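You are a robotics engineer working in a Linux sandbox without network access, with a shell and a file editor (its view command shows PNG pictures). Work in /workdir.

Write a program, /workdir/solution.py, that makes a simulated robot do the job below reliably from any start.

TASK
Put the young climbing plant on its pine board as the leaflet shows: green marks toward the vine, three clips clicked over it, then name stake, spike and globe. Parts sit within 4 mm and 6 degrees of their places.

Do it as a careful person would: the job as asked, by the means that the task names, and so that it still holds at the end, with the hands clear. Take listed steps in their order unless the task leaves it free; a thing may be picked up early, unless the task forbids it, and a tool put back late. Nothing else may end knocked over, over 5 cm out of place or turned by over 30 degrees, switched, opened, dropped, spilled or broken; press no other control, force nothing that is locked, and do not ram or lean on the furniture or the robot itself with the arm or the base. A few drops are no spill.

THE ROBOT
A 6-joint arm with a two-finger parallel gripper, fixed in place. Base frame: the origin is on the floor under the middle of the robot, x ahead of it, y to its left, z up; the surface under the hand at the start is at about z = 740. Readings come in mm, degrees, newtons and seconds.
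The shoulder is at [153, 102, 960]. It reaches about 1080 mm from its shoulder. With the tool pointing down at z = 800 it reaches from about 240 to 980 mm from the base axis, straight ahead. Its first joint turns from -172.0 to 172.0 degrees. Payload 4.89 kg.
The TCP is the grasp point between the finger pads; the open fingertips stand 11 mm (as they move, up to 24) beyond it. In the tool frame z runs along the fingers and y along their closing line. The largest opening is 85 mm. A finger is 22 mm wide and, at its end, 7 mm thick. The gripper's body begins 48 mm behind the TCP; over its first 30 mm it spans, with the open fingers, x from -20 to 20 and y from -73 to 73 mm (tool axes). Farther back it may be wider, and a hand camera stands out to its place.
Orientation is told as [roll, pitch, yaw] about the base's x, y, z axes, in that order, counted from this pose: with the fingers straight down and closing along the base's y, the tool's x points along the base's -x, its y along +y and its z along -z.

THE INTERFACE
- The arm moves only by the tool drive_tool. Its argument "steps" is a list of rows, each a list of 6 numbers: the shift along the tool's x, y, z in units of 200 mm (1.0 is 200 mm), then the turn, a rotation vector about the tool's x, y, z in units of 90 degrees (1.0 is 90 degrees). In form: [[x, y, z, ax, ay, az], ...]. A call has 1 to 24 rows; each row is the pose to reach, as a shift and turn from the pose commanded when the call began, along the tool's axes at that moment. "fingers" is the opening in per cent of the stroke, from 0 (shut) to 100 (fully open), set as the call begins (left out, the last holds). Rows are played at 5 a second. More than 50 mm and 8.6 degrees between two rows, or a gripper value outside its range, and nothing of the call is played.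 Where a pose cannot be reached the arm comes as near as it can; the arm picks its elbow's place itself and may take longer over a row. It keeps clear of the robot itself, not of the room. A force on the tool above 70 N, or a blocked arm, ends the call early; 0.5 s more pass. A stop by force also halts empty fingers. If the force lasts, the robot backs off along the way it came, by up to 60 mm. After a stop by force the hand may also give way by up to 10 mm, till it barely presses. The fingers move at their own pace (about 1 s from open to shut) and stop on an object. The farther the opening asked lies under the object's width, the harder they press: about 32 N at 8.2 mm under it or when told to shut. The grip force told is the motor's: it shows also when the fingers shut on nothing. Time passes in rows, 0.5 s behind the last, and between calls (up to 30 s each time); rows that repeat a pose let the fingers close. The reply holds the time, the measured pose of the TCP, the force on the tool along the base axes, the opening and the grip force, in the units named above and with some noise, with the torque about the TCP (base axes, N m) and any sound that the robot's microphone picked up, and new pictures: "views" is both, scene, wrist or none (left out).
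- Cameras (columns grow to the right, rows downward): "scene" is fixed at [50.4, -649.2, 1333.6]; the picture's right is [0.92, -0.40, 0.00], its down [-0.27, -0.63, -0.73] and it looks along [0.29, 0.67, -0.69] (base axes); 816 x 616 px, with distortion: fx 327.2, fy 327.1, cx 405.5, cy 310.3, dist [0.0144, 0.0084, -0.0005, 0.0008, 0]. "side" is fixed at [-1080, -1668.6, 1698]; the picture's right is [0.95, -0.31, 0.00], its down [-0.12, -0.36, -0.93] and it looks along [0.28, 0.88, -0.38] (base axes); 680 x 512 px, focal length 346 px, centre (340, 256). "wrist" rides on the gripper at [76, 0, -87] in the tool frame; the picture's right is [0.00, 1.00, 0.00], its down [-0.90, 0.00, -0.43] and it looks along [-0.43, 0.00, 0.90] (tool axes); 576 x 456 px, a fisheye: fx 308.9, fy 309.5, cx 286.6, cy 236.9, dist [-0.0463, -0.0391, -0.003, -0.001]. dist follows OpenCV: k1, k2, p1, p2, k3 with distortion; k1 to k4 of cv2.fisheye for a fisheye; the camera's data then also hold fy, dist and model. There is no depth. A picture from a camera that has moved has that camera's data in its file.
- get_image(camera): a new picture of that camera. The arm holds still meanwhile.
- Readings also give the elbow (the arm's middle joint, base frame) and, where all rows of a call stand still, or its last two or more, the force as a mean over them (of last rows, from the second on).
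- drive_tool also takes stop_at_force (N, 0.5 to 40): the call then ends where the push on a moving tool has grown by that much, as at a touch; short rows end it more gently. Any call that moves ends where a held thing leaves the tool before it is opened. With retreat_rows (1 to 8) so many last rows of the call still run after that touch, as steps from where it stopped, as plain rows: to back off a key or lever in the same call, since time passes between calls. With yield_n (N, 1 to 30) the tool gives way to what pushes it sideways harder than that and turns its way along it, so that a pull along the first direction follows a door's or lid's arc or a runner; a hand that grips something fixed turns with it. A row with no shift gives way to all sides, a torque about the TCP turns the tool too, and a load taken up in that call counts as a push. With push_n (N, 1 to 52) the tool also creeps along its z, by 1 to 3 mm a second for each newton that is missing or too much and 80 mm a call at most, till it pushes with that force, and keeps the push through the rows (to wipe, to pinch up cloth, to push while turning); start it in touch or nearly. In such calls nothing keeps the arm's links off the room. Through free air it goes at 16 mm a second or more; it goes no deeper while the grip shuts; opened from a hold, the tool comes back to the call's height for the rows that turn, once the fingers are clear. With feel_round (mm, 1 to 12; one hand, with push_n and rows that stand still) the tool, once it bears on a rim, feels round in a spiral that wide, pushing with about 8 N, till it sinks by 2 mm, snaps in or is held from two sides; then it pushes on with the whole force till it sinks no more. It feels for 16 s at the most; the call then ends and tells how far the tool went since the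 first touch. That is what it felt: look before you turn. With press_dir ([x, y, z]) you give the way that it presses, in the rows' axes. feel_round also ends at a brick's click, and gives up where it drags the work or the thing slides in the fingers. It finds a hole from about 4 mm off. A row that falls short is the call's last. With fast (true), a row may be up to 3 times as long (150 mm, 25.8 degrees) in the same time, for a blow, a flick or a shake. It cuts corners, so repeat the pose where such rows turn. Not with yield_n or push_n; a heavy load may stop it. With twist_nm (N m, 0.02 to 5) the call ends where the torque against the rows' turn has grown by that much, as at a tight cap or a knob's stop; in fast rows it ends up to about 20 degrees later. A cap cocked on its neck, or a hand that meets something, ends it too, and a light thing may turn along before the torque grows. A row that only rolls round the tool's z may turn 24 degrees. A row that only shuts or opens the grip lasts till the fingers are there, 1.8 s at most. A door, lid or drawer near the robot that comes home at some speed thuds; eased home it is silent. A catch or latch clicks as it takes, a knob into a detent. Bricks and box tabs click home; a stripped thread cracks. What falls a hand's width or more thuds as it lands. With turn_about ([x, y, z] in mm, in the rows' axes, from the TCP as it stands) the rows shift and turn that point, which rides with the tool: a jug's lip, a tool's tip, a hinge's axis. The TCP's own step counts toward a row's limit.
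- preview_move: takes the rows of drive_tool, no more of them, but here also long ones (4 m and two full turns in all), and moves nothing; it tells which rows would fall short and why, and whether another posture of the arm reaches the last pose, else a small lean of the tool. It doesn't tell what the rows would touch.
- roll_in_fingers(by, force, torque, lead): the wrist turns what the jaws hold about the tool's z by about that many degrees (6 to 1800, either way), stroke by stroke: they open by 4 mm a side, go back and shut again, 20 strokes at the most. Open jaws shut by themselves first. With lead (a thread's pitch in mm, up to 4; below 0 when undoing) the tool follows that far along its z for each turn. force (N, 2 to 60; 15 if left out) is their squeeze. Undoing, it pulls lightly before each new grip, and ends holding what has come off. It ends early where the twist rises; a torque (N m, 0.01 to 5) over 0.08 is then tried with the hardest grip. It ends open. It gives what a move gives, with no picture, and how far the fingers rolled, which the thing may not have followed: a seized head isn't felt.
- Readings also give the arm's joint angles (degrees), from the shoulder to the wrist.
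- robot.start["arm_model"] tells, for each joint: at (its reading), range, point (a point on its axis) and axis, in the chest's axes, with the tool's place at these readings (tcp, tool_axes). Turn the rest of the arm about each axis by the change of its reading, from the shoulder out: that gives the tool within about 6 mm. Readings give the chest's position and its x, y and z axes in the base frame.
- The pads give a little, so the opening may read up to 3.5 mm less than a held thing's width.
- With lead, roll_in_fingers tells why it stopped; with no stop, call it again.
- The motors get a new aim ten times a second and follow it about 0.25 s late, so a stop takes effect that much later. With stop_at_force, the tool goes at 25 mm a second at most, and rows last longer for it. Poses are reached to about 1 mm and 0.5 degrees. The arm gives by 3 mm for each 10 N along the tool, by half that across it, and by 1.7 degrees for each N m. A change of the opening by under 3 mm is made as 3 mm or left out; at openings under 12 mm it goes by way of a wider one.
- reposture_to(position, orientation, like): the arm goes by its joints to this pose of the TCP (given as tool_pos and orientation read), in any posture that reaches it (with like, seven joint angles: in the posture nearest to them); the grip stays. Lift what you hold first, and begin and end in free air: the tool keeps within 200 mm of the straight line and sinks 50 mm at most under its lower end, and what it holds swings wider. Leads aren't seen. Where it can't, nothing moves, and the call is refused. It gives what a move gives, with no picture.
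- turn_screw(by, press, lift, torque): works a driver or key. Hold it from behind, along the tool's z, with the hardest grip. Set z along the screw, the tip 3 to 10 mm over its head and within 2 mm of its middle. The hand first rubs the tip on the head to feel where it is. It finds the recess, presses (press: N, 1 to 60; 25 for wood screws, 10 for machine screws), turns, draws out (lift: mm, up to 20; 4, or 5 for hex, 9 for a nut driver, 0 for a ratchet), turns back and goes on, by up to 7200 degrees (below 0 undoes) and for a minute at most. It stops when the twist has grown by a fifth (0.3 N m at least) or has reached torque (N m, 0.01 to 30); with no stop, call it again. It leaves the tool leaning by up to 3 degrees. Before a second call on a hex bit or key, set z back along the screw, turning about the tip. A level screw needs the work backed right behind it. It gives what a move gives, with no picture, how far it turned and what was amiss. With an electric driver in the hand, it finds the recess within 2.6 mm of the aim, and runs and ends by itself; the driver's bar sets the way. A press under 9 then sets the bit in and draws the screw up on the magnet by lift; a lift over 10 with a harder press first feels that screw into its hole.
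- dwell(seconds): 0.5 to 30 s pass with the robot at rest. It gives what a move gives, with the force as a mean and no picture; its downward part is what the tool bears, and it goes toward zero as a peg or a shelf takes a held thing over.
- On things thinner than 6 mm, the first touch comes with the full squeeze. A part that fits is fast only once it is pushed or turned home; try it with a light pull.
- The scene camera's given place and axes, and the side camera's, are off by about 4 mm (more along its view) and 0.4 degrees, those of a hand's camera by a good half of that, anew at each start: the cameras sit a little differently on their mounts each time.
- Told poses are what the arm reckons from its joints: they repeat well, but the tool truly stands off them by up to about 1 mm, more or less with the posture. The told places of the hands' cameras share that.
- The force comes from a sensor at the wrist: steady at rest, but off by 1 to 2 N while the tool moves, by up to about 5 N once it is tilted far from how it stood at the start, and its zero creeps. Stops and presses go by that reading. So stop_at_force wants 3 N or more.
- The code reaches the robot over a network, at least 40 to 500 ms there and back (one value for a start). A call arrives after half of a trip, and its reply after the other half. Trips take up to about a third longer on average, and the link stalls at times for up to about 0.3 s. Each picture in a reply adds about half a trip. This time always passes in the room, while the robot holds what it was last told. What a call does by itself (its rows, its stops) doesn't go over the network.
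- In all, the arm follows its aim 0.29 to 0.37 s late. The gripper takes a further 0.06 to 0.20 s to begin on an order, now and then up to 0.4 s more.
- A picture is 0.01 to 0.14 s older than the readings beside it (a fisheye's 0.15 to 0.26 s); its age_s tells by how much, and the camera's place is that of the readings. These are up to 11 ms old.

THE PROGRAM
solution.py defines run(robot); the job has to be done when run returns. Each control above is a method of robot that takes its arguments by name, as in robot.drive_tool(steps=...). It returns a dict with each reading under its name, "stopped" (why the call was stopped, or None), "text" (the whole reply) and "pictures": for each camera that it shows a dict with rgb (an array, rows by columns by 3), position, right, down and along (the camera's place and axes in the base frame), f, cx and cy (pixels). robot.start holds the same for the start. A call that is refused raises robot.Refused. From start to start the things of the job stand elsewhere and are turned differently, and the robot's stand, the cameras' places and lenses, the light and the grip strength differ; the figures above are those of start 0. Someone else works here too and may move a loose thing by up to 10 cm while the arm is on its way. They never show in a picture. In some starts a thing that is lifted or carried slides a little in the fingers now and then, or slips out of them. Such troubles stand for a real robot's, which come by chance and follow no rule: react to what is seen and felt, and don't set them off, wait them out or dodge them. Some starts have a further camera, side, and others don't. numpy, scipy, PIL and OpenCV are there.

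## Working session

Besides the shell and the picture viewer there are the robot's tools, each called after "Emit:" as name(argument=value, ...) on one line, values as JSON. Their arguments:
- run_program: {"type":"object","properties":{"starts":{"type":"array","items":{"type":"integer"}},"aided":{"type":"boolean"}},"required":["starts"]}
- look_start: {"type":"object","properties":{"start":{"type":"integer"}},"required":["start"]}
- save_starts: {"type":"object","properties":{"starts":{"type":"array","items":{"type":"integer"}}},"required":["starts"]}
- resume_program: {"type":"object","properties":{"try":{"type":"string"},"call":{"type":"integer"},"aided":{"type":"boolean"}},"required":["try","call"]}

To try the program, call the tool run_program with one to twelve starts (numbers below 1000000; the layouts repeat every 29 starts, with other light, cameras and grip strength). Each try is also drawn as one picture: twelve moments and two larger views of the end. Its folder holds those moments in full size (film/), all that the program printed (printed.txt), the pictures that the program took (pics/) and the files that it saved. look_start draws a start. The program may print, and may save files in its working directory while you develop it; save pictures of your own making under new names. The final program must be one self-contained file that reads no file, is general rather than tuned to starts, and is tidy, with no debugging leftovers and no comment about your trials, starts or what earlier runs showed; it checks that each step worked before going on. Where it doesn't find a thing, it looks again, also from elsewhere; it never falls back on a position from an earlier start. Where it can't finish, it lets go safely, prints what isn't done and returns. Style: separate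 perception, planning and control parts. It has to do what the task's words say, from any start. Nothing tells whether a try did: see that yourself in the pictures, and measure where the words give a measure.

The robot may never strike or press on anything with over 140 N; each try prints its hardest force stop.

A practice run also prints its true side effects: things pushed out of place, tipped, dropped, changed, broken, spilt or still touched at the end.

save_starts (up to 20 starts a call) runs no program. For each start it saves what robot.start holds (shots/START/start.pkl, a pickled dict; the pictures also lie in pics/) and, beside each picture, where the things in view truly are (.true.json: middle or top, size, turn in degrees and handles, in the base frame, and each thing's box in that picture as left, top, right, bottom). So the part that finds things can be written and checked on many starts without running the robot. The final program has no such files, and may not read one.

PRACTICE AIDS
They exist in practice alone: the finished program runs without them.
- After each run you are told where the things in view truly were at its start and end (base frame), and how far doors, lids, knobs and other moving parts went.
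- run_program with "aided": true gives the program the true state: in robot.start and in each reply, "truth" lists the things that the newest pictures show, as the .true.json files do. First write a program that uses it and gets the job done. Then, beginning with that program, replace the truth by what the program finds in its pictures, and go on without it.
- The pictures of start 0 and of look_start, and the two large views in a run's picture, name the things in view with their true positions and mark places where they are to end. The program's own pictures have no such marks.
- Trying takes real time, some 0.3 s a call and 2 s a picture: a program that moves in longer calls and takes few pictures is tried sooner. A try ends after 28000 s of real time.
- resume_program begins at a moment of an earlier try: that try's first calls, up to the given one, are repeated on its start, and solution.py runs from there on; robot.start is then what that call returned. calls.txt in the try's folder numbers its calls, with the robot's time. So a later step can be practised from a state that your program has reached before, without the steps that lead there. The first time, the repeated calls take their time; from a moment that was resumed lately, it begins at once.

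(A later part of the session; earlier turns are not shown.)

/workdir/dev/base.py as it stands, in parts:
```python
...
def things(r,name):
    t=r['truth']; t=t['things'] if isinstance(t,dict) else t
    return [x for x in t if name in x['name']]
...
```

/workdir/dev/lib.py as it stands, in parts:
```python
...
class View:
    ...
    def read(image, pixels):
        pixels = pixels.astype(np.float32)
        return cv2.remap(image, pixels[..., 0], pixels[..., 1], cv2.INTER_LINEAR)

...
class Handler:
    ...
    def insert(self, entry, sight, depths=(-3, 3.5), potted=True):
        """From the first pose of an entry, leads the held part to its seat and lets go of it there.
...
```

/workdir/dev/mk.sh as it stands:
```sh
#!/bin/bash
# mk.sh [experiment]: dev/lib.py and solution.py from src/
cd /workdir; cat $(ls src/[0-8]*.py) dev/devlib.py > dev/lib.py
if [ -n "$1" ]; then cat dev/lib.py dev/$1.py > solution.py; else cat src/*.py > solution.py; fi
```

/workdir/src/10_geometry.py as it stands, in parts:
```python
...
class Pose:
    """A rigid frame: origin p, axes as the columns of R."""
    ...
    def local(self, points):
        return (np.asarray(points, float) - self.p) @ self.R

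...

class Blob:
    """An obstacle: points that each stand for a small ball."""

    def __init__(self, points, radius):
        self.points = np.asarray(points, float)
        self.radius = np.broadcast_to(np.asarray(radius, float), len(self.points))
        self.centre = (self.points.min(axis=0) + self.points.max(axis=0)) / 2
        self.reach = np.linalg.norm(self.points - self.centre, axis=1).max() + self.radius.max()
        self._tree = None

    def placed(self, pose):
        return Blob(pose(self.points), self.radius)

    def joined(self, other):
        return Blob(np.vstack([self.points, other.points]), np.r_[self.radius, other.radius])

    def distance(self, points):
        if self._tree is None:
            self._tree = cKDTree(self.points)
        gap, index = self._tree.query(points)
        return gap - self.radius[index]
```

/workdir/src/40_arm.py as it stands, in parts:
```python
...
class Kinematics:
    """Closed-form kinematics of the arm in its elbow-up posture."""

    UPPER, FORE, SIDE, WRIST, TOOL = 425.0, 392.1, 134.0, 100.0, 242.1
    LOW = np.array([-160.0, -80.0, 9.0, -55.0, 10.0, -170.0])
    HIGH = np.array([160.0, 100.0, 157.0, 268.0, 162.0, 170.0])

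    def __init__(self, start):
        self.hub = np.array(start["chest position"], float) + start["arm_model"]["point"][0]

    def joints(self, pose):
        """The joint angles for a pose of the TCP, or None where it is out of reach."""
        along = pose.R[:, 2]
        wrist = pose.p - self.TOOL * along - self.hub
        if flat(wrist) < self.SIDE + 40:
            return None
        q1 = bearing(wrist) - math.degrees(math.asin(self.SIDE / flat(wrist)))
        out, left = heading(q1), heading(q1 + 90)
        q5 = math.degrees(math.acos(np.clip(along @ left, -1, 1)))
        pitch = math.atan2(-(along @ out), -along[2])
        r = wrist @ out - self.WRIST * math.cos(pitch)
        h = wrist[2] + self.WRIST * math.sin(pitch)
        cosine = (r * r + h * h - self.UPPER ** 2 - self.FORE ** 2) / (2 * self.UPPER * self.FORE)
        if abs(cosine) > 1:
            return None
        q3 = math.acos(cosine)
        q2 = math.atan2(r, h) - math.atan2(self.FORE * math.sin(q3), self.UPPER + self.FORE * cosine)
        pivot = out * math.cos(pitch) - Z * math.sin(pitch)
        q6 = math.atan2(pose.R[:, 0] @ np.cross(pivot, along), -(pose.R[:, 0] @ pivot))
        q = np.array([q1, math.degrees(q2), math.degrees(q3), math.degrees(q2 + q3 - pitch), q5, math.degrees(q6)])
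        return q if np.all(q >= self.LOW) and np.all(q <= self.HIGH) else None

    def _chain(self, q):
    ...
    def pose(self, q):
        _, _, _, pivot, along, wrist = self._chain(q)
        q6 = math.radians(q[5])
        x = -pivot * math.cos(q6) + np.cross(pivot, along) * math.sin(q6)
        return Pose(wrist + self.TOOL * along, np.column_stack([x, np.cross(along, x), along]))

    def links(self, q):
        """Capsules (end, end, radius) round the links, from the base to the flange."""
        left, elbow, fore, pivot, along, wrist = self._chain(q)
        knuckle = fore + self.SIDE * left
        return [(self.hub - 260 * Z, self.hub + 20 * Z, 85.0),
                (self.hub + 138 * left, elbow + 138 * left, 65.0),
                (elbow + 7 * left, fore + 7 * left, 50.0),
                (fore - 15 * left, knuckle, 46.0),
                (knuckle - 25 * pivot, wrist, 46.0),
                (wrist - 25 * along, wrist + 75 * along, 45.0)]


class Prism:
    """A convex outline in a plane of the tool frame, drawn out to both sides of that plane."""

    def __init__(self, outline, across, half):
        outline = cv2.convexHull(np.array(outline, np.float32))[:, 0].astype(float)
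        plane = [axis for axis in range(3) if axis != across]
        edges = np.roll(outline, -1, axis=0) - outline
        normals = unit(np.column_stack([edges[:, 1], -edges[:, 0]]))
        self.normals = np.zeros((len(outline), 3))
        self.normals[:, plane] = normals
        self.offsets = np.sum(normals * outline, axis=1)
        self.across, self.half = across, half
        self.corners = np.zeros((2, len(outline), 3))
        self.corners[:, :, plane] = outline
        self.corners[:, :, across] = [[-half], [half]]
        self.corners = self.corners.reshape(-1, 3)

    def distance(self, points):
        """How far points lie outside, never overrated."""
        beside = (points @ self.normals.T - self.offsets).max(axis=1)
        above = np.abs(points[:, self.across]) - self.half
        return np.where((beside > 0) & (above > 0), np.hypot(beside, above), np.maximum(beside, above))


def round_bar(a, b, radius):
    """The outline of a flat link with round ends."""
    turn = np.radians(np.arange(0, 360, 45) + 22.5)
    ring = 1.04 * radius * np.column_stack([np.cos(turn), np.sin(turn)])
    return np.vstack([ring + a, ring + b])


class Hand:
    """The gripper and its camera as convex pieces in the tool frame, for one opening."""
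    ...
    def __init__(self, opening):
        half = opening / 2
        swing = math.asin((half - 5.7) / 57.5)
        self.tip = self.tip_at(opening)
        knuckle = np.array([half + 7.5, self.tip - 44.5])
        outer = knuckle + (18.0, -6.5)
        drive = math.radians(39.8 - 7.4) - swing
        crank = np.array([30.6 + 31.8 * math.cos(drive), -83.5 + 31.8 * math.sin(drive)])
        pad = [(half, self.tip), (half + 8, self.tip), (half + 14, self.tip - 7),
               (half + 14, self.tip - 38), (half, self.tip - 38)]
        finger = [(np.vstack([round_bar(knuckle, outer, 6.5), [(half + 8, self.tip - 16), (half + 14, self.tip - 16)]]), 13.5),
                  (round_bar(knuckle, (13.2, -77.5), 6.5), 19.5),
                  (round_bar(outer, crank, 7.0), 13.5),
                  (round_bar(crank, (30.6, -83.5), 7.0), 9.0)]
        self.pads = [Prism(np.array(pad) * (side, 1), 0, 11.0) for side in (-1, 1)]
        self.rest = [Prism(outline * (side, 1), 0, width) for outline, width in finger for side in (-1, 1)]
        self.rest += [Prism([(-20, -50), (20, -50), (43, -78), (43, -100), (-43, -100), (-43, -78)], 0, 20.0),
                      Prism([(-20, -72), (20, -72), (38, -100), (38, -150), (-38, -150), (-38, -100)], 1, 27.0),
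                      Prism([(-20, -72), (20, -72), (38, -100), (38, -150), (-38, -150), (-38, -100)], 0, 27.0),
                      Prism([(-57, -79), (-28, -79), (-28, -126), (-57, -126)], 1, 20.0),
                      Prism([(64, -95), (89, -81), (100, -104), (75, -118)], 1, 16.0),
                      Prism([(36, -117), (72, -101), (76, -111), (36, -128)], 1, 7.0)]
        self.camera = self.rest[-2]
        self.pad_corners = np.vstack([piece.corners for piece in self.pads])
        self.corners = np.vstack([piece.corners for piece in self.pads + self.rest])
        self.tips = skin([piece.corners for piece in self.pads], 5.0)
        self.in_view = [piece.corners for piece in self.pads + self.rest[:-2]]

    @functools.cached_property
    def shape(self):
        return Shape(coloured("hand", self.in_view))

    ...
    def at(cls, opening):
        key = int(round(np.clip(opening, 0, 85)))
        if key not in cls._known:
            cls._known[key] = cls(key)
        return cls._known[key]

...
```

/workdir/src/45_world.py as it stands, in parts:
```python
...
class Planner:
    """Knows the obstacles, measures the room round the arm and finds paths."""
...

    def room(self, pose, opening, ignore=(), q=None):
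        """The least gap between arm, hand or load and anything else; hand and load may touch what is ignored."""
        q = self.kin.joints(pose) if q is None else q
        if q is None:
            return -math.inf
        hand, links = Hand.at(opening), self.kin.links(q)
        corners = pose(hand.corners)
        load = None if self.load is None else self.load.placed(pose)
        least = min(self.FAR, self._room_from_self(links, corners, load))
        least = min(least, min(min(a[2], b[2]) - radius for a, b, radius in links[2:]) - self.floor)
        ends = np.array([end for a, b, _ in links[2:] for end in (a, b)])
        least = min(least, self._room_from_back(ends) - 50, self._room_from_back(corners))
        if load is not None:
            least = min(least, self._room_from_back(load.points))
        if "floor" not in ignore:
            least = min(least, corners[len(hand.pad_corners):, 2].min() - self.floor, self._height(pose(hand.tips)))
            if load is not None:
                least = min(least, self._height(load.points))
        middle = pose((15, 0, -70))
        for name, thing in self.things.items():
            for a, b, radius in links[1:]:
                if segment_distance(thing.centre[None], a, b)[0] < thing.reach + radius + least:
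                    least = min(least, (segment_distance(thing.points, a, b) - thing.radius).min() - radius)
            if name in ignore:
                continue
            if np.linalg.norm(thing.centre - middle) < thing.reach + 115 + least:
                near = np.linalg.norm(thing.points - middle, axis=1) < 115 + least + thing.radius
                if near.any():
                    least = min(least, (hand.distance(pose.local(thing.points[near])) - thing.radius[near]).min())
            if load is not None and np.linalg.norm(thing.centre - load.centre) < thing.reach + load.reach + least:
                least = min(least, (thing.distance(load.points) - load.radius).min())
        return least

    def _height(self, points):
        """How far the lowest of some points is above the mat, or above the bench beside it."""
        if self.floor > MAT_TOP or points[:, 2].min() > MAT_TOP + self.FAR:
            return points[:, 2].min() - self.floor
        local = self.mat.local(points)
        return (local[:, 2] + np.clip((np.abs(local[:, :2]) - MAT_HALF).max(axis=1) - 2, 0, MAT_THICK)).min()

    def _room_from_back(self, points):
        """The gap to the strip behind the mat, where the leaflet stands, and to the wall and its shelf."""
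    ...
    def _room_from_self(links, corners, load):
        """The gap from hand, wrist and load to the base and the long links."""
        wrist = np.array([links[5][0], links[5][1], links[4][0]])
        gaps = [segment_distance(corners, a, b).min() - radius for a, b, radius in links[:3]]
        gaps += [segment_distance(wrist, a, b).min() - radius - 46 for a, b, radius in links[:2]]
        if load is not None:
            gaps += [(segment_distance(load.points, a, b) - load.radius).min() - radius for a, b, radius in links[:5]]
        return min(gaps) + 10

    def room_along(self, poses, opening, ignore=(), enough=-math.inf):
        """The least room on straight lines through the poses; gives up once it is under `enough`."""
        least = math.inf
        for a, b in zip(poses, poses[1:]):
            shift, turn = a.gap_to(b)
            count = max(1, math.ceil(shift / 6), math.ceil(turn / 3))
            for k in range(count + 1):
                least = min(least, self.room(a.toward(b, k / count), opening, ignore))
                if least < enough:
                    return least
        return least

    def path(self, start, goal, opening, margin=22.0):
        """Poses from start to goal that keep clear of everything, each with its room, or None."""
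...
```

```bash
cd /workdir && cat src/35_search.py src/37_scene.py; cat dev/devlib.py dev/vt.py
```

```text
# ======================================================================================
# Perception: searching the bench
# ======================================================================================

def mirrored(points):
    return np.vstack([points, np.multiply(points, (1, -1, 1))])


def along_board(levels, side):
    return mirrored([(-6, side, level) for level in levels])


# Clues to a part: a material, points of the part that should show it, and points that should not.
PLAIN_STRETCHES = (10, 25, 70, 115, 180, 250, 320, 370, 393)
SPIKE_CORE = [(0, 0, z) for z in (12, 26, 40, 58, 66, 74)]
CLUES = {
    "pot": [("soil", ring_points(62, SOIL, 12), ring_points(92, SOIL, 12)),
            ("hole", np.vstack([ring_points(17, SOIL, 6, (-16, 0)), mirrored([(30, 10, SOIL), (30, 3, SOIL)]),
                                ring_points(6, SOIL, 3, (-28.6, -47.2)), [(-30, 47.2, SOIL)]]),
             mirrored([(-54, 12, SOIL), (50, 12, SOIL), (30, 36, SOIL), (0, 45, SOIL)]))],
    "board": [("plastic", along_board(NOTCHES, 6), along_board(np.add.outer(NOTCHES, (-15, 15)).ravel(), 6)),
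              ("pale", along_board(PLAIN_STRETCHES, 5), along_board(PLAIN_STRETCHES, 24)),
              ("pale", along_board((8, 392), 3), along_board((-12, 412), 3))],
    "plant": [("dark", ring_points(16, 50, 6, (-4, 0)), ring_points(38, 50, 8)),
              ("green", [(36, 0, z) for z in (110, 150, 190)] + [leaf_lines(leaf)[0][4] for leaf in LEAVES],
               mirrored([(36, 18, 130), (36, 20, 200), (-10, 0, 50)]))],
    "clip": [("plastic", mirrored([(-18, 3, 7), (-12, 3, 7), (-6, 3, 7), (-3, 11, 7), (3, 13, 7), (11, 15, 7), (18, 15, 7)]),
              mirrored([(8, 3, 7), (17, 6, 7), (-16, 14, 7), (-28, 2, 7), (28, 14, 7), (8, 24, 7)]))],
    "stake": [("pale", mirrored([(0, 19, 84), (0, 19, 64), (0, 8, 84), (0, 2, 50), (0, 2, 30), (0, 2, 10)]),
               mirrored([(0, 30, 74), (0, 12, 95), (0, 16, 52), (0, 13, 30), (0, 12, 8), (0, 2, -7)]))],
    "spike": [("clay", np.vstack([ring_points(12, 78, 8), SPIKE_CORE[:3]]), ring_points(24, 70, 8)),
              ("hole", ring_points(3, 78, 3), ring_points(12.5, 78, 8))],
    "lying spike": [(material, SPIKE_CORE + [(0, 9, 66), (0, -9, 66)],
                     mirrored([(0, 14, 12), (0, 19, 40), (0, 23, 66), (0, 5, 87)])) for material in ("clay", "red")],
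    "globe": [("blue", np.vstack([ring_points(17, 72, 8), [(0, 0, 72), (0, 0, 15), (0, 0, 35)]]), ring_points(33, 72, 8))],
}
# The ways a part can rest on the bench: its pose, the steps of heading worth trying, and its clues.
RESTS = {
    "pot": [(Pose(), 7.5, CLUES["pot"])],
    "board": [(Pose((-200, 0, 18), rot_y(90)), 2.0, CLUES["board"])],
    "plant": [(Pose(), 6.0, CLUES["plant"])],
    "clip": [(Pose((0, 0, 7)), 7.5, CLUES["clip"])],
    "stake": [(Pose((-44, 0, 1), rot_y(90)), 6.0, CLUES["stake"])],
    "spike": [(Pose(), 360, CLUES["spike"]), (Pose((-39, 0, 4), rot_y(79)), 7.5, CLUES["lying spike"])],
    "globe": [(Pose(), 360, CLUES["globe"]), (Pose((-48, 0, 5), rot_y(75)), 7.5, CLUES["globe"])],
}


def ground(spots):
    """The bench's height under points given in the mat's frame, eased over the mat's edge."""
    return -MAT_THICK * ramp((np.abs(spots[..., :2]) - MAT_HALF).max(axis=-1), -6, 14)


class Chart:
    """A patch of the bench seen from above, pieced together from several views."""

    def __init__(self, views, frame, middle, half, step, stepped=True):
        self.views, self.frame, self.step = views, frame, step
        axes = [np.arange(m - h, m + h + step / 2, step) for m, h in zip(middle, half)]
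        self.spots = np.stack(np.meshgrid(*axes, [0.0], indexing="ij"), axis=-1)[:, :, 0]
        if stepped:
            self.spots[..., 2] = ground(self.spots)
        self._shades = {}

    def layer(self, rule, height):
        """The mean of a rule over the views at a height above the bench, and where there was any view."""
        if height not in self._shades:
            points, self._shades[height] = self.frame(self.spots + height * Z).astype(np.float32), []
            for view in self.views:
                local = view.pose.local(points)
                pixels = view.pixels(local)
                weight = (view.read(view.open_area, pixels) > 0.9) * (300 / np.linalg.norm(local, axis=-1)) ** 3
                self._shades[height].append((view.shade(view.read(view.rgb, pixels)), weight.astype(np.float32)))
        total = sum(weight for _, weight in self._shades[height])
        return sum(rule(*shade) * weight for shade, weight in self._shades[height]) / (total + 1e-6), total > 0

    def shifted(self, layer, by):
        """For each spot, the layer's value at a given offset from it."""
        move = np.array([[1, 0, -round(by[1] / self.step)], [0, 1, -round(by[0] / self.step)]], np.float32)
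        return cv2.warpAffine(layer, move, layer.shape[::-1], flags=cv2.INTER_NEAREST)

    def guesses(self, kind, count):
        """The likeliest poses of a part for each way it can rest, with their scores, best first."""
        layers, options = {}, []
        for rest, turn, clues in RESTS[kind]:
            best = np.full(self.spots.shape[:2], -np.inf, np.float32)
            yaws = np.zeros_like(best)
            for yaw in np.arange(0, 360, turn):
                score = np.zeros_like(best)
                for material, inside, outside in clues:
                    for points, sign in ((inside, 1), (outside, -1)):
                        for point in rest(points) @ rot_z(yaw).T:
                            key = material, 6 * round(max(point[2], 0) / 6)
                            if key not in layers:
                                layers[key] = self.layer(MATERIALS[material], key[1])[0].astype(np.float32)
                            score += self.shifted(layers[key], point) * (sign / len(points) / len(clues))
                yaws[score > best] = yaw
                best = np.maximum(best, score)
            for _ in range(count):
                index = np.unravel_index(np.argmax(best), best.shape)
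                spot = self.spots[index]
                options.append((float(best[index]), self.frame @ Pose.upright(*spot, yaws[index]) @ rest))
                best[np.linalg.norm(self.spots - spot, axis=-1) < 16] = -np.inf
        return sorted(options, key=lambda option: -option[0])


def find_mat(views):
    """The pose of the grey mat on the wooden bench, x away from the robot, and how much of its rim shows."""
    chart = Chart(views, Pose((0, 0, MAT_TOP)), (450, 0), (800, 1200), 8.0, stepped=False)
    warmth, seen = chart.layer(lambda light, warm, green: warm, 0)
    warmth, seen = warmth.astype(np.float32), seen.astype(np.float32)
    corners = np.array([(1, 1), (-1, 1), (-1, -1), (1, -1), (1, 1)]) * MAT_HALF
    rim = spaced(corners, 45.0)[:-1]
    outward = np.sign(rim) * (np.abs(rim) >= np.subtract(MAT_HALF, 1))
    best = (-math.inf, None)
    for yaw in np.arange(0, 180, 1.5):
        turn, score = rot_z(yaw)[:2, :2], 0.0
        for inner, outer in zip((rim - 16 * outward) @ turn.T, (rim + 12 * outward) @ turn.T):
            step = np.clip(chart.shifted(warmth, outer) - chart.shifted(warmth, inner), -0.2, 0.2)
            score = score + step * chart.shifted(seen, inner) * chart.shifted(seen, outer) / (0.2 * len(rim))
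        index = np.unravel_index(np.argmax(score), score.shape)
        if score[index] > best[0]:
            centre = chart.frame(chart.spots[index])
            best = float(score[index]), Pose.upright(*centre, yaw if heading(yaw) @ centre > 0 else yaw - 180)
    return best[1], best[0]


def colour_cast(views, mat):
    """The tint that the camera gives to the grey mat."""
    points, shades = mat(box_points((-140, -400, 0), (140, 400, 0), 20.0))[None], []
    for view in views:
        pixels = view.project(points)
        shades.append(np.log(view.read(view.rgb, pixels)[view.read(view.open_area, pixels) > 0.9] + 14))
    shades = np.vstack(shades)
    return np.median(shades - shades.mean(axis=1, keepdims=True), axis=0)


# ======================================================================================
# Perception: what is believed of the parts
# ======================================================================================

# The share of a part's edges that a picture has to show.
CONVINCING = {"pot": 0.5, "board": 0.45, "plant": 0.42, "clip": 0.55, "stake": 0.4, "spike": 0.55, "globe": 0.55}


def convincing(name, sighting):
    """Whether the newest view of a sighting bears it out."""
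    return sighting.counts[-1] >= 12 and sighting.shares[-1] >= CONVINCING[kind_of(name)]


class Scene:
    """The believed poses of the mat and the parts, and of the part in the hand."""

    def __init__(self):
        self.mat = None
        self.poses = {}
        self.potted = []
        self.held, self.hold = None, None

    def screens(self, name=None):
        """The things that may hide a part."""
        things = [(SHAPES[kind_of(other)], pose) for other, pose in self.poses.items() if other != name]
        return things + [(SHAPES["holders"], self.mat)]

    def in_sight(self, name, eye, target):
        return not any(shape.hides(pose.local(eye), pose.local([target]))[0] for shape, pose in self.screens(name))

    def centre(self, name):
        return self.poses[name](SHAPES[kind_of(name)].centre)

    def place(self, name, pose):
        """Notes a part's pose; the pot takes along what stands in it."""
        if name == "pot":
            for other in self.potted:
                self.poses[other] = pose @ self.poses["pot"].inverse() @ self.poses[other]
        self.poses[name] = pose

    def swap(self, one, other):
        self.poses[one], self.poses[other] = self.poses[other], self.poses[one]

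    def lifted(self, name, hold):
        self.held, self.hold = name, hold
        self.forget(name)

    def released(self, pose, potted=False):
        """Notes where the held part was let go; None where that is unknown."""
        if pose is not None:
            self.poses[self.held] = pose
        self.potted += [self.held] * potted
        self.held, self.hold = None, None

    def forget(self, name):
        del self.poses[name]
        self.potted = [other for other in self.potted if other != name]

    def fit_mat(self, views, slack):
        freedom = (15, 15, 0.01, 0.01, 0.01, 2)
        self.mat = fit_shape(SHAPES["mat"], views, self.mat, freedom, self.screens(), slack).pose

    def shows(self, name, view):
        """The share of a part's edges that a view shows at its believed pose; 0 where it is hardly in view."""
        matches = Matches(view, SHAPES[kind_of(name)], self.poses[name], self.screens(name), 3)
        return matches.share() if matches.count >= 15 else 0.0

    def fit(self, name, views, guess, freedom, slack=4.0, frame=None, calibrate=False):
        return fit_shape(SHAPES[kind_of(name)], views, guess, freedom, self.screens(name), slack, frame, calibrate)

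    def fit_resting(self, name, views, guess, slack=5.0, calibrate=False):
        """Fits a part that rests on the bench, level if that explains the views, else at any slant."""
        kind = kind_of(name)
        pivot = Pose(guess.p if guess.tilt < 30 else guess(SHAPES[kind].centre))
        beside = (np.abs(self.mat.local(pivot.p)[:2]) - MAT_HALF).max()
        if guess.tilt > 30 or kind == "stake":
            best = self.fit(name, views, guess, (6, 6, 1.0, 3, 3, 8), slack, pivot)
        else:
            height = MAT_TOP - MAT_THICK * (beside > 0) + RESTS[kind][0][0].p[2]
            level = Pose.upright(*guess.p[:2], height, guess.yaw)
            best = self.fit(name, views, level, (8, 8, 0.4, 0.1, 0.1, 8), slack, Pose(level.p), calibrate)
        if not calibrate and (best.share < 0.75 or kind == "clip" and beside > -25):
            for start in (guess, best.pose):
                other = self.fit(name, views, start, (8, 8, 4, 10, 10, 8), slack, pivot)
                best = other if other.share > best.share + 0.03 else best
        return best

    def track(self, name, views, slack=5.0):
        """Refits a part near its believed pose. False where the newest view doesn't show it there."""
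        guess = self.poses[name]
        if name in self.potted:
            freedom = (1.5, 1.5, 0.5, 1.0, 1.0, 2.5) if name == "board" else (2.5, 2.5, 2.5, 3, 3, 5)
            sighting = self.fit(name, views, guess, freedom, slack)
        else:
            sighting = self.fit_resting(name, views, guess, slack)
        if convincing(name, sighting):
            self.place(name, sighting.pose)
        return convincing(name, sighting)

    def find(self, name, views, near=None):
        """Searches the whole bench, or the surroundings of a point, for a part."""
        kind = kind_of(name)
        middle, half = ((35, 0), (225, 560)) if near is None else (self.mat.local(near)[:2], (170, 170))
        reach = SHAPES[kind].reach
        chart = Chart(views, self.mat, middle, np.add(half, 0 if near is None else reach), 2.5)
        guesses = [(score, guess) for score, guess in chart.guesses(kind, 8 if kind == "clip" else 3) if score > 0.25]
        if kind == "stake":
            guesses.insert(0, (0.6, self.mat @ STAKE_IN_HOLDER))
        if name == "pot" and self.potted:
            guesses += [(score, Pose(guess.p, self.poses["pot"].R)) for score, guess in guesses]
        best = (0.0, None)
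        for score, guess in guesses:
            if score + 1 > best[0] and not self._taken(name, guess):
                sighting = self.fit_resting(name, views, guess, 7.0)
                if sighting.count >= 15 and sighting.share >= CONVINCING[kind] and not self._taken(name, sighting.pose):
                    best = max(best, (score + sighting.share, sighting.pose), key=lambda option: option[0])
            if best[0] > 1.5:
                break
        if best[1] is not None:
            self.place(name, best[1])
        return best[1] is not None

    def _taken(self, name, pose):
        """Whether another part is already known to be there."""
        centre = pose(SHAPES[kind_of(name)].centre)
        return any(np.linalg.norm(self.centre(other) - centre) < 18 for other in self.poses if other != name)

    def follow(self, view, but=None):
        """Looks for the loose parts that are no longer where this view should show them."""
        for name in [name for name in self.poses if name != but and name not in self.potted]:
            matches = Matches(view, SHAPES[kind_of(name)], self.poses[name], self.screens(name), 3)
            near = np.linalg.norm(self.centre(name) - view.pose.p) < 450
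            if near and matches.count >= 25 and matches.share() < 0.3 and not self.track(name, [view]):
                self.find(name, [view], self.centre(name))

    def weigh(self, view):
        """Fits the part in the hand. False where the view doesn't show it there."""
        shape, guess = SHAPES[kind_of(self.held)], view.tool @ self.hold
        frame = view.tool @ Pose((0, 0, 14))
        best = fit_shape(shape, [view], guess, (1.5, 0.4, 1.5, 0.7, 1.5, 0.7), slack=2.5, frame=frame)
        if best.share < 0.7:
            for tilt in (0, -8, 8):
                start = frame.nudged((0, 0, 0, 0, tilt, 0)) @ frame.inverse() @ guess
                other = fit_shape(shape, [view], start, (8, 0.6, 8, 2, 12, 2), slack=9.0, frame=frame)
                best = other if other.share > best.share + 0.08 else best
        if convincing(self.held, best):
            self.hold = view.tool.inverse() @ best.pose
        view.screens.append((shape, view.tool @ self.hold))
        return convincing(self.held, best)

import pickle, time
def snap(a,name,cam='wrist'):
    r=a.robot.get_image(camera=cam)
    d=dict(r['pictures'][cam]); d['tool_pos']=a.reply['tool_pos']; d['orientation']=a.reply['orientation']; d['truth']=r.get('truth'); d['grip']=a.reply['grip_width']
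    pickle.dump(d,open(f'{name}.pkl','wb')); return r
def show(a,tag=''):
    l=a.reply
    extra=[x for x in l['text'].split('\n') if x.split(':')[0] not in ('time_s','tool_pos','orientation','force','mean force','moment','grip_width','grasp_force','joint angles','elbow','chest position','chest axes',"joints allow a turn about the tool's z of") and not x.startswith('stopped')]
    print(tag,'t',l['time_s'],'p',l['tool_pos'],'o',l['orientation'],'F',a.force.round(1).tolist(),'w',l['grip_width'],l['grasp_force'],(l['stopped'] or '')[:50],extra)
def tr(a,*names,cam='scene'):
    r=a.robot.get_image(camera=cam); print('   truth',[(t['name'].split()[-1],t['centre'],t['yaw'],t['tilt']) for n in names for t in r['truth'] if n in t['name'] and not(n=='clip' and t['centre'][2]<800)]); return r
def boxpts(lo,hi,s):
    g=np.stack(np.meshgrid(*[np.linspace(a,b,max(2,int((b-a)/s)+2)) for a,b in zip(lo,hi)]),-1).reshape(-1,3); return g
CAM_P=np.array([76.,0,-87.]); CAM_A=unit([-0.43,0,0.903])
def look(target,dist,yaw,lean,roll=0):
    R=tool_axes(yaw,lean,roll); return Pose(np.array(target,float)-dist*(R@CAM_A)-R@CAM_P,R)
def travel(a,pl,goal,opening=None,**kw):
    w=a.opening if opening is None else max(opening,a.opening)
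    P=pl.path(a.aim,goal,w)
    if P is None: raise Trouble('no path')
    if opening is not None: kw['fingers']=opening/85*100
    ok=a.play(P+[goal],**kw)
    if not ok: show(a,'SHORT')
    return ok
def start0_world(pl):
    pl.floor=749
    T=pl.things
    T['pot']=Blob(boxpts((515,-346,760),(647,-214,865),22),14)
    T['plant']=Blob(boxpts((555,-150,760),(605,90,1078),22),14)
    T['board']=Blob(boxpts((425,-262,760),(437,130,768),15),12)
    T['stake']=Blob(boxpts((430,-645,760),(440,-610,835),15),14)
    T['globe']=Blob([(529,-553,821),(529,-553,780)],26)
    T['spike']=Blob([(668,-480,815),(668,-480,790),(668,-480,770)],20)
    T['holders']=Blob([(580,-460,768),(580,-540,768)],25)
    ff=heading(-14); ll=heading(76); up=unit(ff*193+Z*265)
    T['leaflet']=Blob([np.array([905.,-414,873])+ll*u+up*v for u in np.linspace(-210,210,15) for v in np.linspace(-165,165,12)],25)
    T['wall']=Blob(boxpts((1050,-1000,760),(1051,500,1800),80),60)
def settle(a,goal,n=2):
    for _ in range(n):
        err=goal.p-a.pose.p; rot=goal.R@a.pose.R.T
        if np.linalg.norm(err)<0.6 and a.pose.gap_to(goal)[1]<0.4: break
        a.line(Pose(a.aim.p+err,rot@a.aim.R),step=5,rest=1)
def truth(a,*names,cam='scene'):
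    r=tr(a,*names,cam=cam); return [[t for t in r['truth'] if n in t['name']] for n in names]
def grasp_at(point,depth,yaw,lean,roll=0):
    R=tool_axes(yaw,lean,roll); return Pose(np.array(point,float)-depth*R[:,2],R)
def back(P,d): return P.shifted(-d*P.R[:,2])
def world0(pl):
    start0_world(pl); T=pl.things
    T['pot']=BLOBS['pot'].placed(Pose.upright(581,-280,749)); T['plant']=BLOBS['plant'].placed(Pose.upright(571,-30.4,749,-1))
def tipgrasp(point,over,w,yaw,lean,roll=0): return grasp_at(point,Hand.tip_at(w)-over,yaw,lean,roll)
def true_poses(things):
    """name -> Pose (clips as clip0..), for things resting in their usual way"""
    out={}; k=0
    for t in things:
        n=t['name']; c=np.array(t['centre'],float); f=t['yaw']+90
        if 'nursery' in n: out['pot']=Pose.upright(c[0],c[1],749,f)
        elif 'pine' in n:
            if c[2]<800: out['board']=Pose(c,np.column_stack([-Z,heading(t['yaw']+180),heading(t['yaw']+90)]))@Pose((0,0,-200))
        elif 'climbing' in n: out['plant']=Pose.upright(*(c-9*heading(f))[:2],c[2]-169,f)
        elif 'name' in n: out['stake']=Pose.upright(c[0],c[1],c[2]-44,f)
        elif 'spike' in n: out['spike']=Pose.upright(c[0],c[1],c[2]-39) if t['tilt']<30 else Pose(c,rot_z(t['yaw']+90)@rot_y(82))@Pose((0,0,-39))
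        elif 'globe' in n: out['globe']=Pose.upright(c[0],c[1],c[2]-48)
        elif 'clip' in n: out[f'clip{k}']=Pose(c,rot_z(f)@rot_y(90-t['tilt'])); k+=1
    if 'board' in out:
        b=out['board']; y=bearing(b.R[:,2])-90; out['mat']=Pose.upright(*b((0,0,200))[:2],749,y)@Pose((109,-210,0))
    return out
import sys,glob,json,time; sys.path.insert(0,'/workdir/dev')
from lib import *
np.set_printoptions(precision=2,suppress=True,linewidth=170)
def loadv(f,lens):
    d=pickle.load(open(f,'rb'))
    tool=Pose(d['tool_pos'],Rotation.from_euler('xyz',d['orientation'],degrees=True).as_matrix()@TOOL_DOWN)
    v=View(d,lens,tool,d['grip']); v.truth=d.get('truth'); v.raw=d['rgb']; v.name=f.split('/')[-1]; return v
def start_truth(n): return true_poses(json.load(open(f'/workdir/shots/{n}/pics/000_scene.true.json'))['things'])
def setcast(lens,views,M):
    P=M(box_points((-140,-400,0),(140,400,0.01),20))[None]; t=[]
    for v in views:
        px=v.project(P); ok=v.read(v.open_area,px)>0.9; t.append(np.log(v.read(v.rgb,px)[ok]+14))
    t=np.vstack(t); lens.cast=np.median(t-t.mean(1,keepdims=True),axis=0)
def draw(v,shape,pose,screens=(),size=300,pad=15):
    m=Matches(v,shape,pose,list(screens),2)
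    if not m.count: return np.zeros((size,size,3),np.uint8)
    lo,hi=m.pixels.min(0),m.pixels.max(0); c=(lo+hi)/2; s=size/(max(hi-lo)+2*pad)
    A=np.array([[s,0,size/2-s*c[0]],[0,s,size/2-s*c[1]]]); im=cv2.warpAffine(np.ascontiguousarray(v.raw[:,:,::-1]),A,(size,size),flags=cv2.INTER_CUBIC)
    ok=((np.abs(m.offsets)<1.2)*m.merits).max(1)>0.15
    for p,o,cr in zip(m.pixels,ok,m.creases): cv2.circle(im,tuple(np.round((p@A[:,:2].T+A[:,2])*16).astype(int)),16,((0,255,255) if cr else (255,255,0)) if o else (0,0,255),-1,cv2.LINE_AA,4)
    cv2.putText(im,f'{v.name[:-4]} {m.share():.2f}',(2,12),0,0.42,(255,0,255),1); return im
def sheet(ims,cols,out='/workdir/v/a.png'):
    while len(ims)%cols: ims.append(np.zeros_like(ims[0]))
    cv2.imwrite(out,np.vstack([np.hstack(ims[i:i+cols]) for i in range(0,len(ims),cols)]))
def delta(A,B): D=A.inverse()@B; return np.r_[D.p,vec_of(D.R)]
def resid(views,shape,pose,screens=()):
    R={}
    for v in views:
        m=Matches(v,shape,pose,list(screens),3)
        if not m.count: continue
        g,t=m.pull(np.zeros(m.count),1.0); sc=np.linalg.norm(pose(m.points)-v.pose.p,axis=1)/309
        for k in set(m.materials):
            r=(m.materials==k)&(t>0.5)&~m.creases; R.setdefault(k,[]).extend((g*sc)[r])
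    return {str(k):(round(float(np.median(v)),2),round(float(np.std(v)),2)) for k,v in R.items() if len(v)}
def run_lens(n):
    x,c=pickle.load(open('/workdir/dev/mounts.pkl','rb'))[n]; l=Lens(); l.mount=Pose(x[:3],rot_vec(x[3:])); l.cast=c; return l
def why(pl,pose,opening,ignore=()):
    q=pl.kin.joints(pose)
    if q is None:
        k=copy.copy(pl.kin); k.LOW=np.full(6,-999); k.HIGH=np.full(6,999); q=k.joints(pose); return f'kin {None if q is None else q.round(0)}'
    o=copy.copy(pl); out={}
    o.things={}; out['base']=o.room(pose,opening,ignore); o.mat=None; o.floor=749.01; out['self']=o.room(pose,opening,ignore); o.mat=pl.mat; o.floor=pl.floor
    for n,t in pl.things.items():
        o.things={n:t}; r=o.room(pose,opening,ignore)
        if r<out['base']-1e-6: out[n]=r
    return ' '.join(f'{k}:{v:.0f}' for k,v in out.items() if v<15)
```

```bash
cd /workdir && python3 - <<'EOF'
import re
p='src/40_arm.py'; s=open(p).read()
old=s[s.index("    def links(self, q):"):s.index("class Prism:")]
new='''    def links(self, q):
        """Capsules round the links: base, upper arm, forearm and the three of the wrist."""
        left, elbow, fore, pivot, along, wrist = self._chain(q)
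        knuckle = fore + self.SIDE * left
        return Capsules([(self.hub - 260 * Z, self.hub + 20 * Z), (self.hub + 138 * left, elbow + 138 * left),
                         (elbow + 7 * left, fore + 7 * left), (fore - 15 * left, knuckle),
                         (knuckle - 25 * pivot, wrist), (wrist - 25 * along, wrist + 75 * along)], self.RADII)


class Capsules:
    """Line segments, each with a radius."""

    def __init__(self, ends, radii):
        self.ends, self.radii = np.array(ends), radii
        self.starts, self.runs = self.ends[:, 0], self.ends[:, 1] - self.ends[:, 0]
        self.squares = np.sum(self.runs ** 2, axis=1)

    def gaps(self, points):
        """How far each point lies outside each capsule."""
        along = points @ self.runs.T - np.sum(self.starts * self.runs, axis=1)
        share = np.minimum(np.maximum(along / self.squares, 0), 1)
        direct = np.sum(points ** 2, axis=1)[:, None] - 2 * points @ self.starts.T + np.sum(self.starts ** 2, axis=1)
        return np.sqrt(np.abs(direct - share * (2 * along - share * self.squares))) - self.radii


'''
s=s.replace(old,new)
s=s.replace("""    HIGH = np.array([160.0, 100.0, 157.0, 268.0, 162.0, 170.0])
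""","""    HIGH = np.array([160.0, 100.0, 157.0, 268.0, 162.0, 170.0])
    RADII = np.array([85.0, 65.0, 50.0, 46.0, 46.0, 45.0])
""")
old=s[s.index("    def distance(self, points):\n        \"\"\"How far points lie outside, never overrated."):s.index("def round_bar")]
s=s.replace("\n"+old,"\n\n")
old=s[s.index("    def distance(self, points):\n        return np.min([piece.distance"):]
s=s.replace(old,'''    def distance(self, points):
        """How far points lie outside the hand, never overrated."""
        beside = np.maximum.reduceat(self.normals @ points.T - self.offsets[:, None], self.first)
        above = np.abs(points.T[self.across]) - self.halves[:, None]
        return np.where((beside > 0) & (above > 0), np.sqrt(beside ** 2 + above ** 2), np.maximum(beside, above)).min(axis=0)
''')
s=s.replace("""        self.camera = self.rest[-2]
        self.pad_corners = np.vstack([piece.corners for piece in self.pads])
        self.corners = np.vstack([piece.corners for piece in self.pads + self.rest])
""","""        self.camera = self.rest[-2]
        pieces = self.pads + self.rest
        self.normals = np.vstack([piece.normals for piece in pieces])
        self.offsets = np.concatenate([piece.offsets for piece in pieces])
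        self.first = np.cumsum([0] + [len(piece.offsets) for piece in pieces[:-1]])
        self.across, self.halves = [piece.across for piece in pieces], np.array([piece.half for piece in pieces])
        self.pad_corners = np.vstack([piece.corners for piece in self.pads])
        self.corners = np.vstack([piece.corners for piece in pieces])
""")
s=s.replace("""        q6 = math.atan2(pose.R[:, 0] @ np.cross(pivot, along), -(pose.R[:, 0] @ pivot))""","""        q6 = math.atan2(pose.R[:, 1] @ pivot, -(pose.R[:, 0] @ pivot))""")
open(p,'w').write(s)

p='src/45_world.py'; s=open(p).read()
old=s[s.index("    def room(self"):s.index("    def _height")]
new='''    def room(self, pose, opening, ignore=(), q=None):
        """The least gap between arm, hand or load and anything else; hand and load may touch what is ignored."""
        q = self.kin.joints(pose) if q is None else q
        if q is None:
            return -math.inf
        hand, links = Hand.at(opening), self.kin.links(q)
        corners = pose(hand.corners)
        load = self.load and self.load.placed(pose)
        least = min(self.FAR, self._room_from_self(links, corners, load),
                    (links.ends[2:, :, 2].min(axis=1) - links.radii[2:]).min() - self.floor,
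                    self._room_from_back(links.ends[2:].reshape(-1, 3)) - 50,
                    self._room_from_back(np.vstack([corners, load.points]) if load else corners))
        if "floor" not in ignore:
            least = min(least, corners[len(hand.pad_corners):, 2].min() - self.floor, self._height(pose(hand.tips)),
                        self._height(load.points) if load else least)
        middle = pose((15, 0, -70))
        centres = np.array([thing.centre for thing in self.things.values()])
        reaches = np.array([thing.reach for thing in self.things.values()])
        from_arm = links.gaps(centres)[:, 1:].min(axis=1) - reaches
        from_hand = np.linalg.norm(centres - middle, axis=1) - reaches - 115
        from_load = np.linalg.norm(centres - load.centre, axis=1) - reaches - load.reach if load else reaches + self.FAR
        for (name, thing), *bounds in zip(self.things.items(), from_arm, from_hand, from_load):
            if bounds[0] < least:
                least = min(least, thing.least(lambda points: links.gaps(points)[:, 1:].min(axis=1), least))
            if bounds[1] < least and name not in ignore:
                least = min(least, thing.least(lambda points: hand.distance(pose.local(points)), least))
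            if bounds[2] < least and name not in ignore:
                least = min(least, load.least(thing.distance, least))
        return least

'''
s=s.replace(old,new)
old=s[s.index("        wrist = np.array([links[5][0]"):s.index("    def room_along")]
new='''        gaps = [links.gaps(corners)[:, :3].min(), links.gaps(links.ends[4:].reshape(-1, 3))[:, :2].min() - 46]
        if load:
            gaps.append(load.least(lambda points: links.gaps(points)[:, :5].min(axis=1), Planner.FAR))
        return min(gaps) + 10

'''
s=s.replace(old,new)
open(p,'w').write(s)

p='src/10_geometry.py'; s=open(p).read()
old=s[s.index("class Blob:"):]
new='''class Blob:
    """An obstacle: points that each stand for a small ball, grouped in cells for speed."""

    CELL = 30.0

    def __init__(self, points, radius):
        self.points = np.asarray(points, float)
        self.radius = np.broadcast_to(np.asarray(radius, float), len(self.points))
        self.centre = (self.points.min(axis=0) + self.points.max(axis=0)) / 2
        self.reach = np.linalg.norm(self.points - self.centre, axis=1).max() + self.radius.max()
        self.cell = np.unique(np.round(self.points / self.CELL), axis=0, return_inverse=True)[1].ravel()
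        members = [self.cell == cell for cell in range(self.cell.max() + 1)]
        self.hubs = np.array([self.points[member].mean(axis=0) for member in members])
        spans = np.linalg.norm(self.points - self.hubs[self.cell], axis=1) + self.radius
        self.spans = np.array([spans[member].max() for member in members])
        self.tree, self.frame = cKDTree(self.points), Pose()

    def placed(self, pose):
        other = copy.copy(self)
        other.points, other.centre, other.hubs = pose(self.points), pose(self.centre), pose(self.hubs)
        other.frame = pose @ self.frame
        return other

    def joined(self, other):
        return Blob(np.vstack([self.points, other.points]), np.r_[self.radius, other.radius])

    def distance(self, points):
        gap, index = self.tree.query(self.frame.local(points))
        return gap - self.radius[index]

    def least(self, distance, limit):
        """The least value of a distance function on this obstacle, or `limit` where that is lower."""
        near = (distance(self.hubs) - self.spans < limit)[self.cell]
        return min(limit, (distance(self.points[near]) - self.radius[near]).min()) if near.any() else limit
'''
s=s.replace(old,new)
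open(p,'w').write(s)
p='src/45_world.py'; s=open(p).read()
s=s.replace("least = min(least, thing.least(lambda points: links.gaps(points)[:, 1:].min(axis=1), least))","least = thing.least(lambda points: links.gaps(points)[:, 1:].min(axis=1), least)")
s=s.replace("least = min(least, thing.least(lambda points: hand.distance(pose.local(points)), least))","least = thing.least(lambda points: hand.distance(pose.local(points)), least)")
s=s.replace("least = min(least, load.least(thing.distance, least))","least = load.least(thing.distance, least)")
open(p,'w').write(s)
EOF
cat > dev/t20.py <<'EOF'
import sys; sys.path.insert(0,'/workdir/dev')
from vt import *
K=Kinematics(pickle.load(open('/workdir/shots/0/start.pkl','rb')))
r=np.random.default_rng(0)
for _ in range(5):
    q=K.LOW+(K.HIGH-K.LOW)*r.random(6)*0.6+10; print(q.round(1),K.joints(K.pose(q)))
EOF
dev/mk.sh && python3 dev/t20.py && export OMP_NUM_THREADS=1 OPENBLAS_NUM_THREADS=1 && python3 -m cProfile -s tottime dev/fake.py 0 | head -40
```

```text
[-27.7 -40.9  22.6 -41.8  94.2  26.2] [105.41 -15.33  71.09  69.26  70.07 160.83]
[ -33.5    8.8   67.3  136.2   94.4 -159.4] [ -33.53    8.79   67.27  136.22   94.41 -159.44]
[ 14.6 -66.4  83.8 -11.   98.7 -49.5] [122.49 -39.43 103.95  64.51  60.42  56.12]
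[-92.5 -24.3  21.5 -20.9  81.2 -28. ] None
[-31.8 -28.6 107.6 145.1  82.5 -27.3] [-31.85 -28.56 107.55 145.09  82.52 -27.31]
0 215c 76p 491s cpu 100 bo:0/48 pl:0/34 cl1:1/12 cl2:s/17 cl2:0/21 cl3:s/59 cl3:0/21 st:0/46 sp:0/17 gl:0/35 
         19683908 function calls (19656920 primitive calls) in 102.539 seconds

   Ordered by: internal time

   ncalls  tottime  percall  cumtime  percall filename:lineno(function)
   175490   14.342    0.000   20.160    0.000 solution.py:973(gaps)
   120809   14.312    0.000   24.006    0.000 solution.py:1060(distance)
   120855    8.530    0.000    8.530    0.000 {method 'reduceat' of 'numpy.ufunc' objects}
  1557123    7.688    0.000    7.688    0.000 {method 'reduce' of 'numpy.ufunc' objects}
    31107    3.945    0.000   80.140    0.003 solution.py:1109(room)
    59111    3.660    0.000    4.777    0.000 solution.py:940(_chain)
   189373    3.188    0.000   45.549    0.000 solution.py:197(least)
    18258    2.698    0.000    4.000    0.000 solution.py:193(distance)
    56490    2.531    0.000    7.465    0.000 numeric.py:1556(cross)
   205815    2.260    0.000    2.413    0.000 solution.py:85(local)
   120428    2.229    0.000    2.388    0.000 solution.py:82(__call__)
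    61914    2.095    0.000    3.846    0.000 solution.py:1146(_room_from_back)
   576417    1.837    0.000    4.673    0.000 fromnumeric.py:69(_wrapreduction)
   340788    1.807    0.000    2.676    0.000 numeric.py:1420(normalize_axis_tuple)
   483709    1.463    0.000    1.463    0.000 {built-in method numpy.array}
   557779    1.462    0.000    6.202    0.000 fromnumeric.py:2338(sum)
    30957    1.421    0.000    5.174    0.000 solution.py:956(links)
   170218    1.220    0.000    4.467    0.000 numeric.py:1482(moveaxis)
   116099    1.107    0.000    1.938    0.000 _linalg.py:2623(norm)
    28154    1.027    0.000   11.967    0.000 solution.py:950(pose)
    60568    0.882    0.000    1.120    0.000 _methods.py:98(_clip)
     6839    0.800    0.000    2.282    0.000 solution.py:59(vec_of)
     9842    0.732    0.000    1.589    0.000 solution.py:918(joints)
   610551    0.727    0.000    4.617    0.000 {method 'min' of 'numpy.ndarray' objects}
    17897    0.611    0.000   56.512    0.003 solution.py:1182(clear)
  1140757    0.558    0.000    0.559    0.000 {built-in method builtins.isinstance}
    28707    0.515    0.000    0.696    0.000 _shape_base_impl.py:628(column_stack)
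    30957    0.514    0.000    1.416    0.000 solution.py:968(__init__)
     7054    0.479    0.000    0.895    0.000 numeric.py:2373(isclose)
   137910    0.434    0.000    0.998    0.000 solution.py:28(heading)
    69460    0.423    0.000    1.600    0.000 fromnumeric.py:41(_wrapit)
    30957    0.420    0.000    9.854    0.000 solution.py:1155(_room_from_self)
     6839    0.415    0.000    0.415    0.000 {Rodrigues}
   610843    0.403    0.000    3.894    0.000 _methods.py:45(_amin)
```

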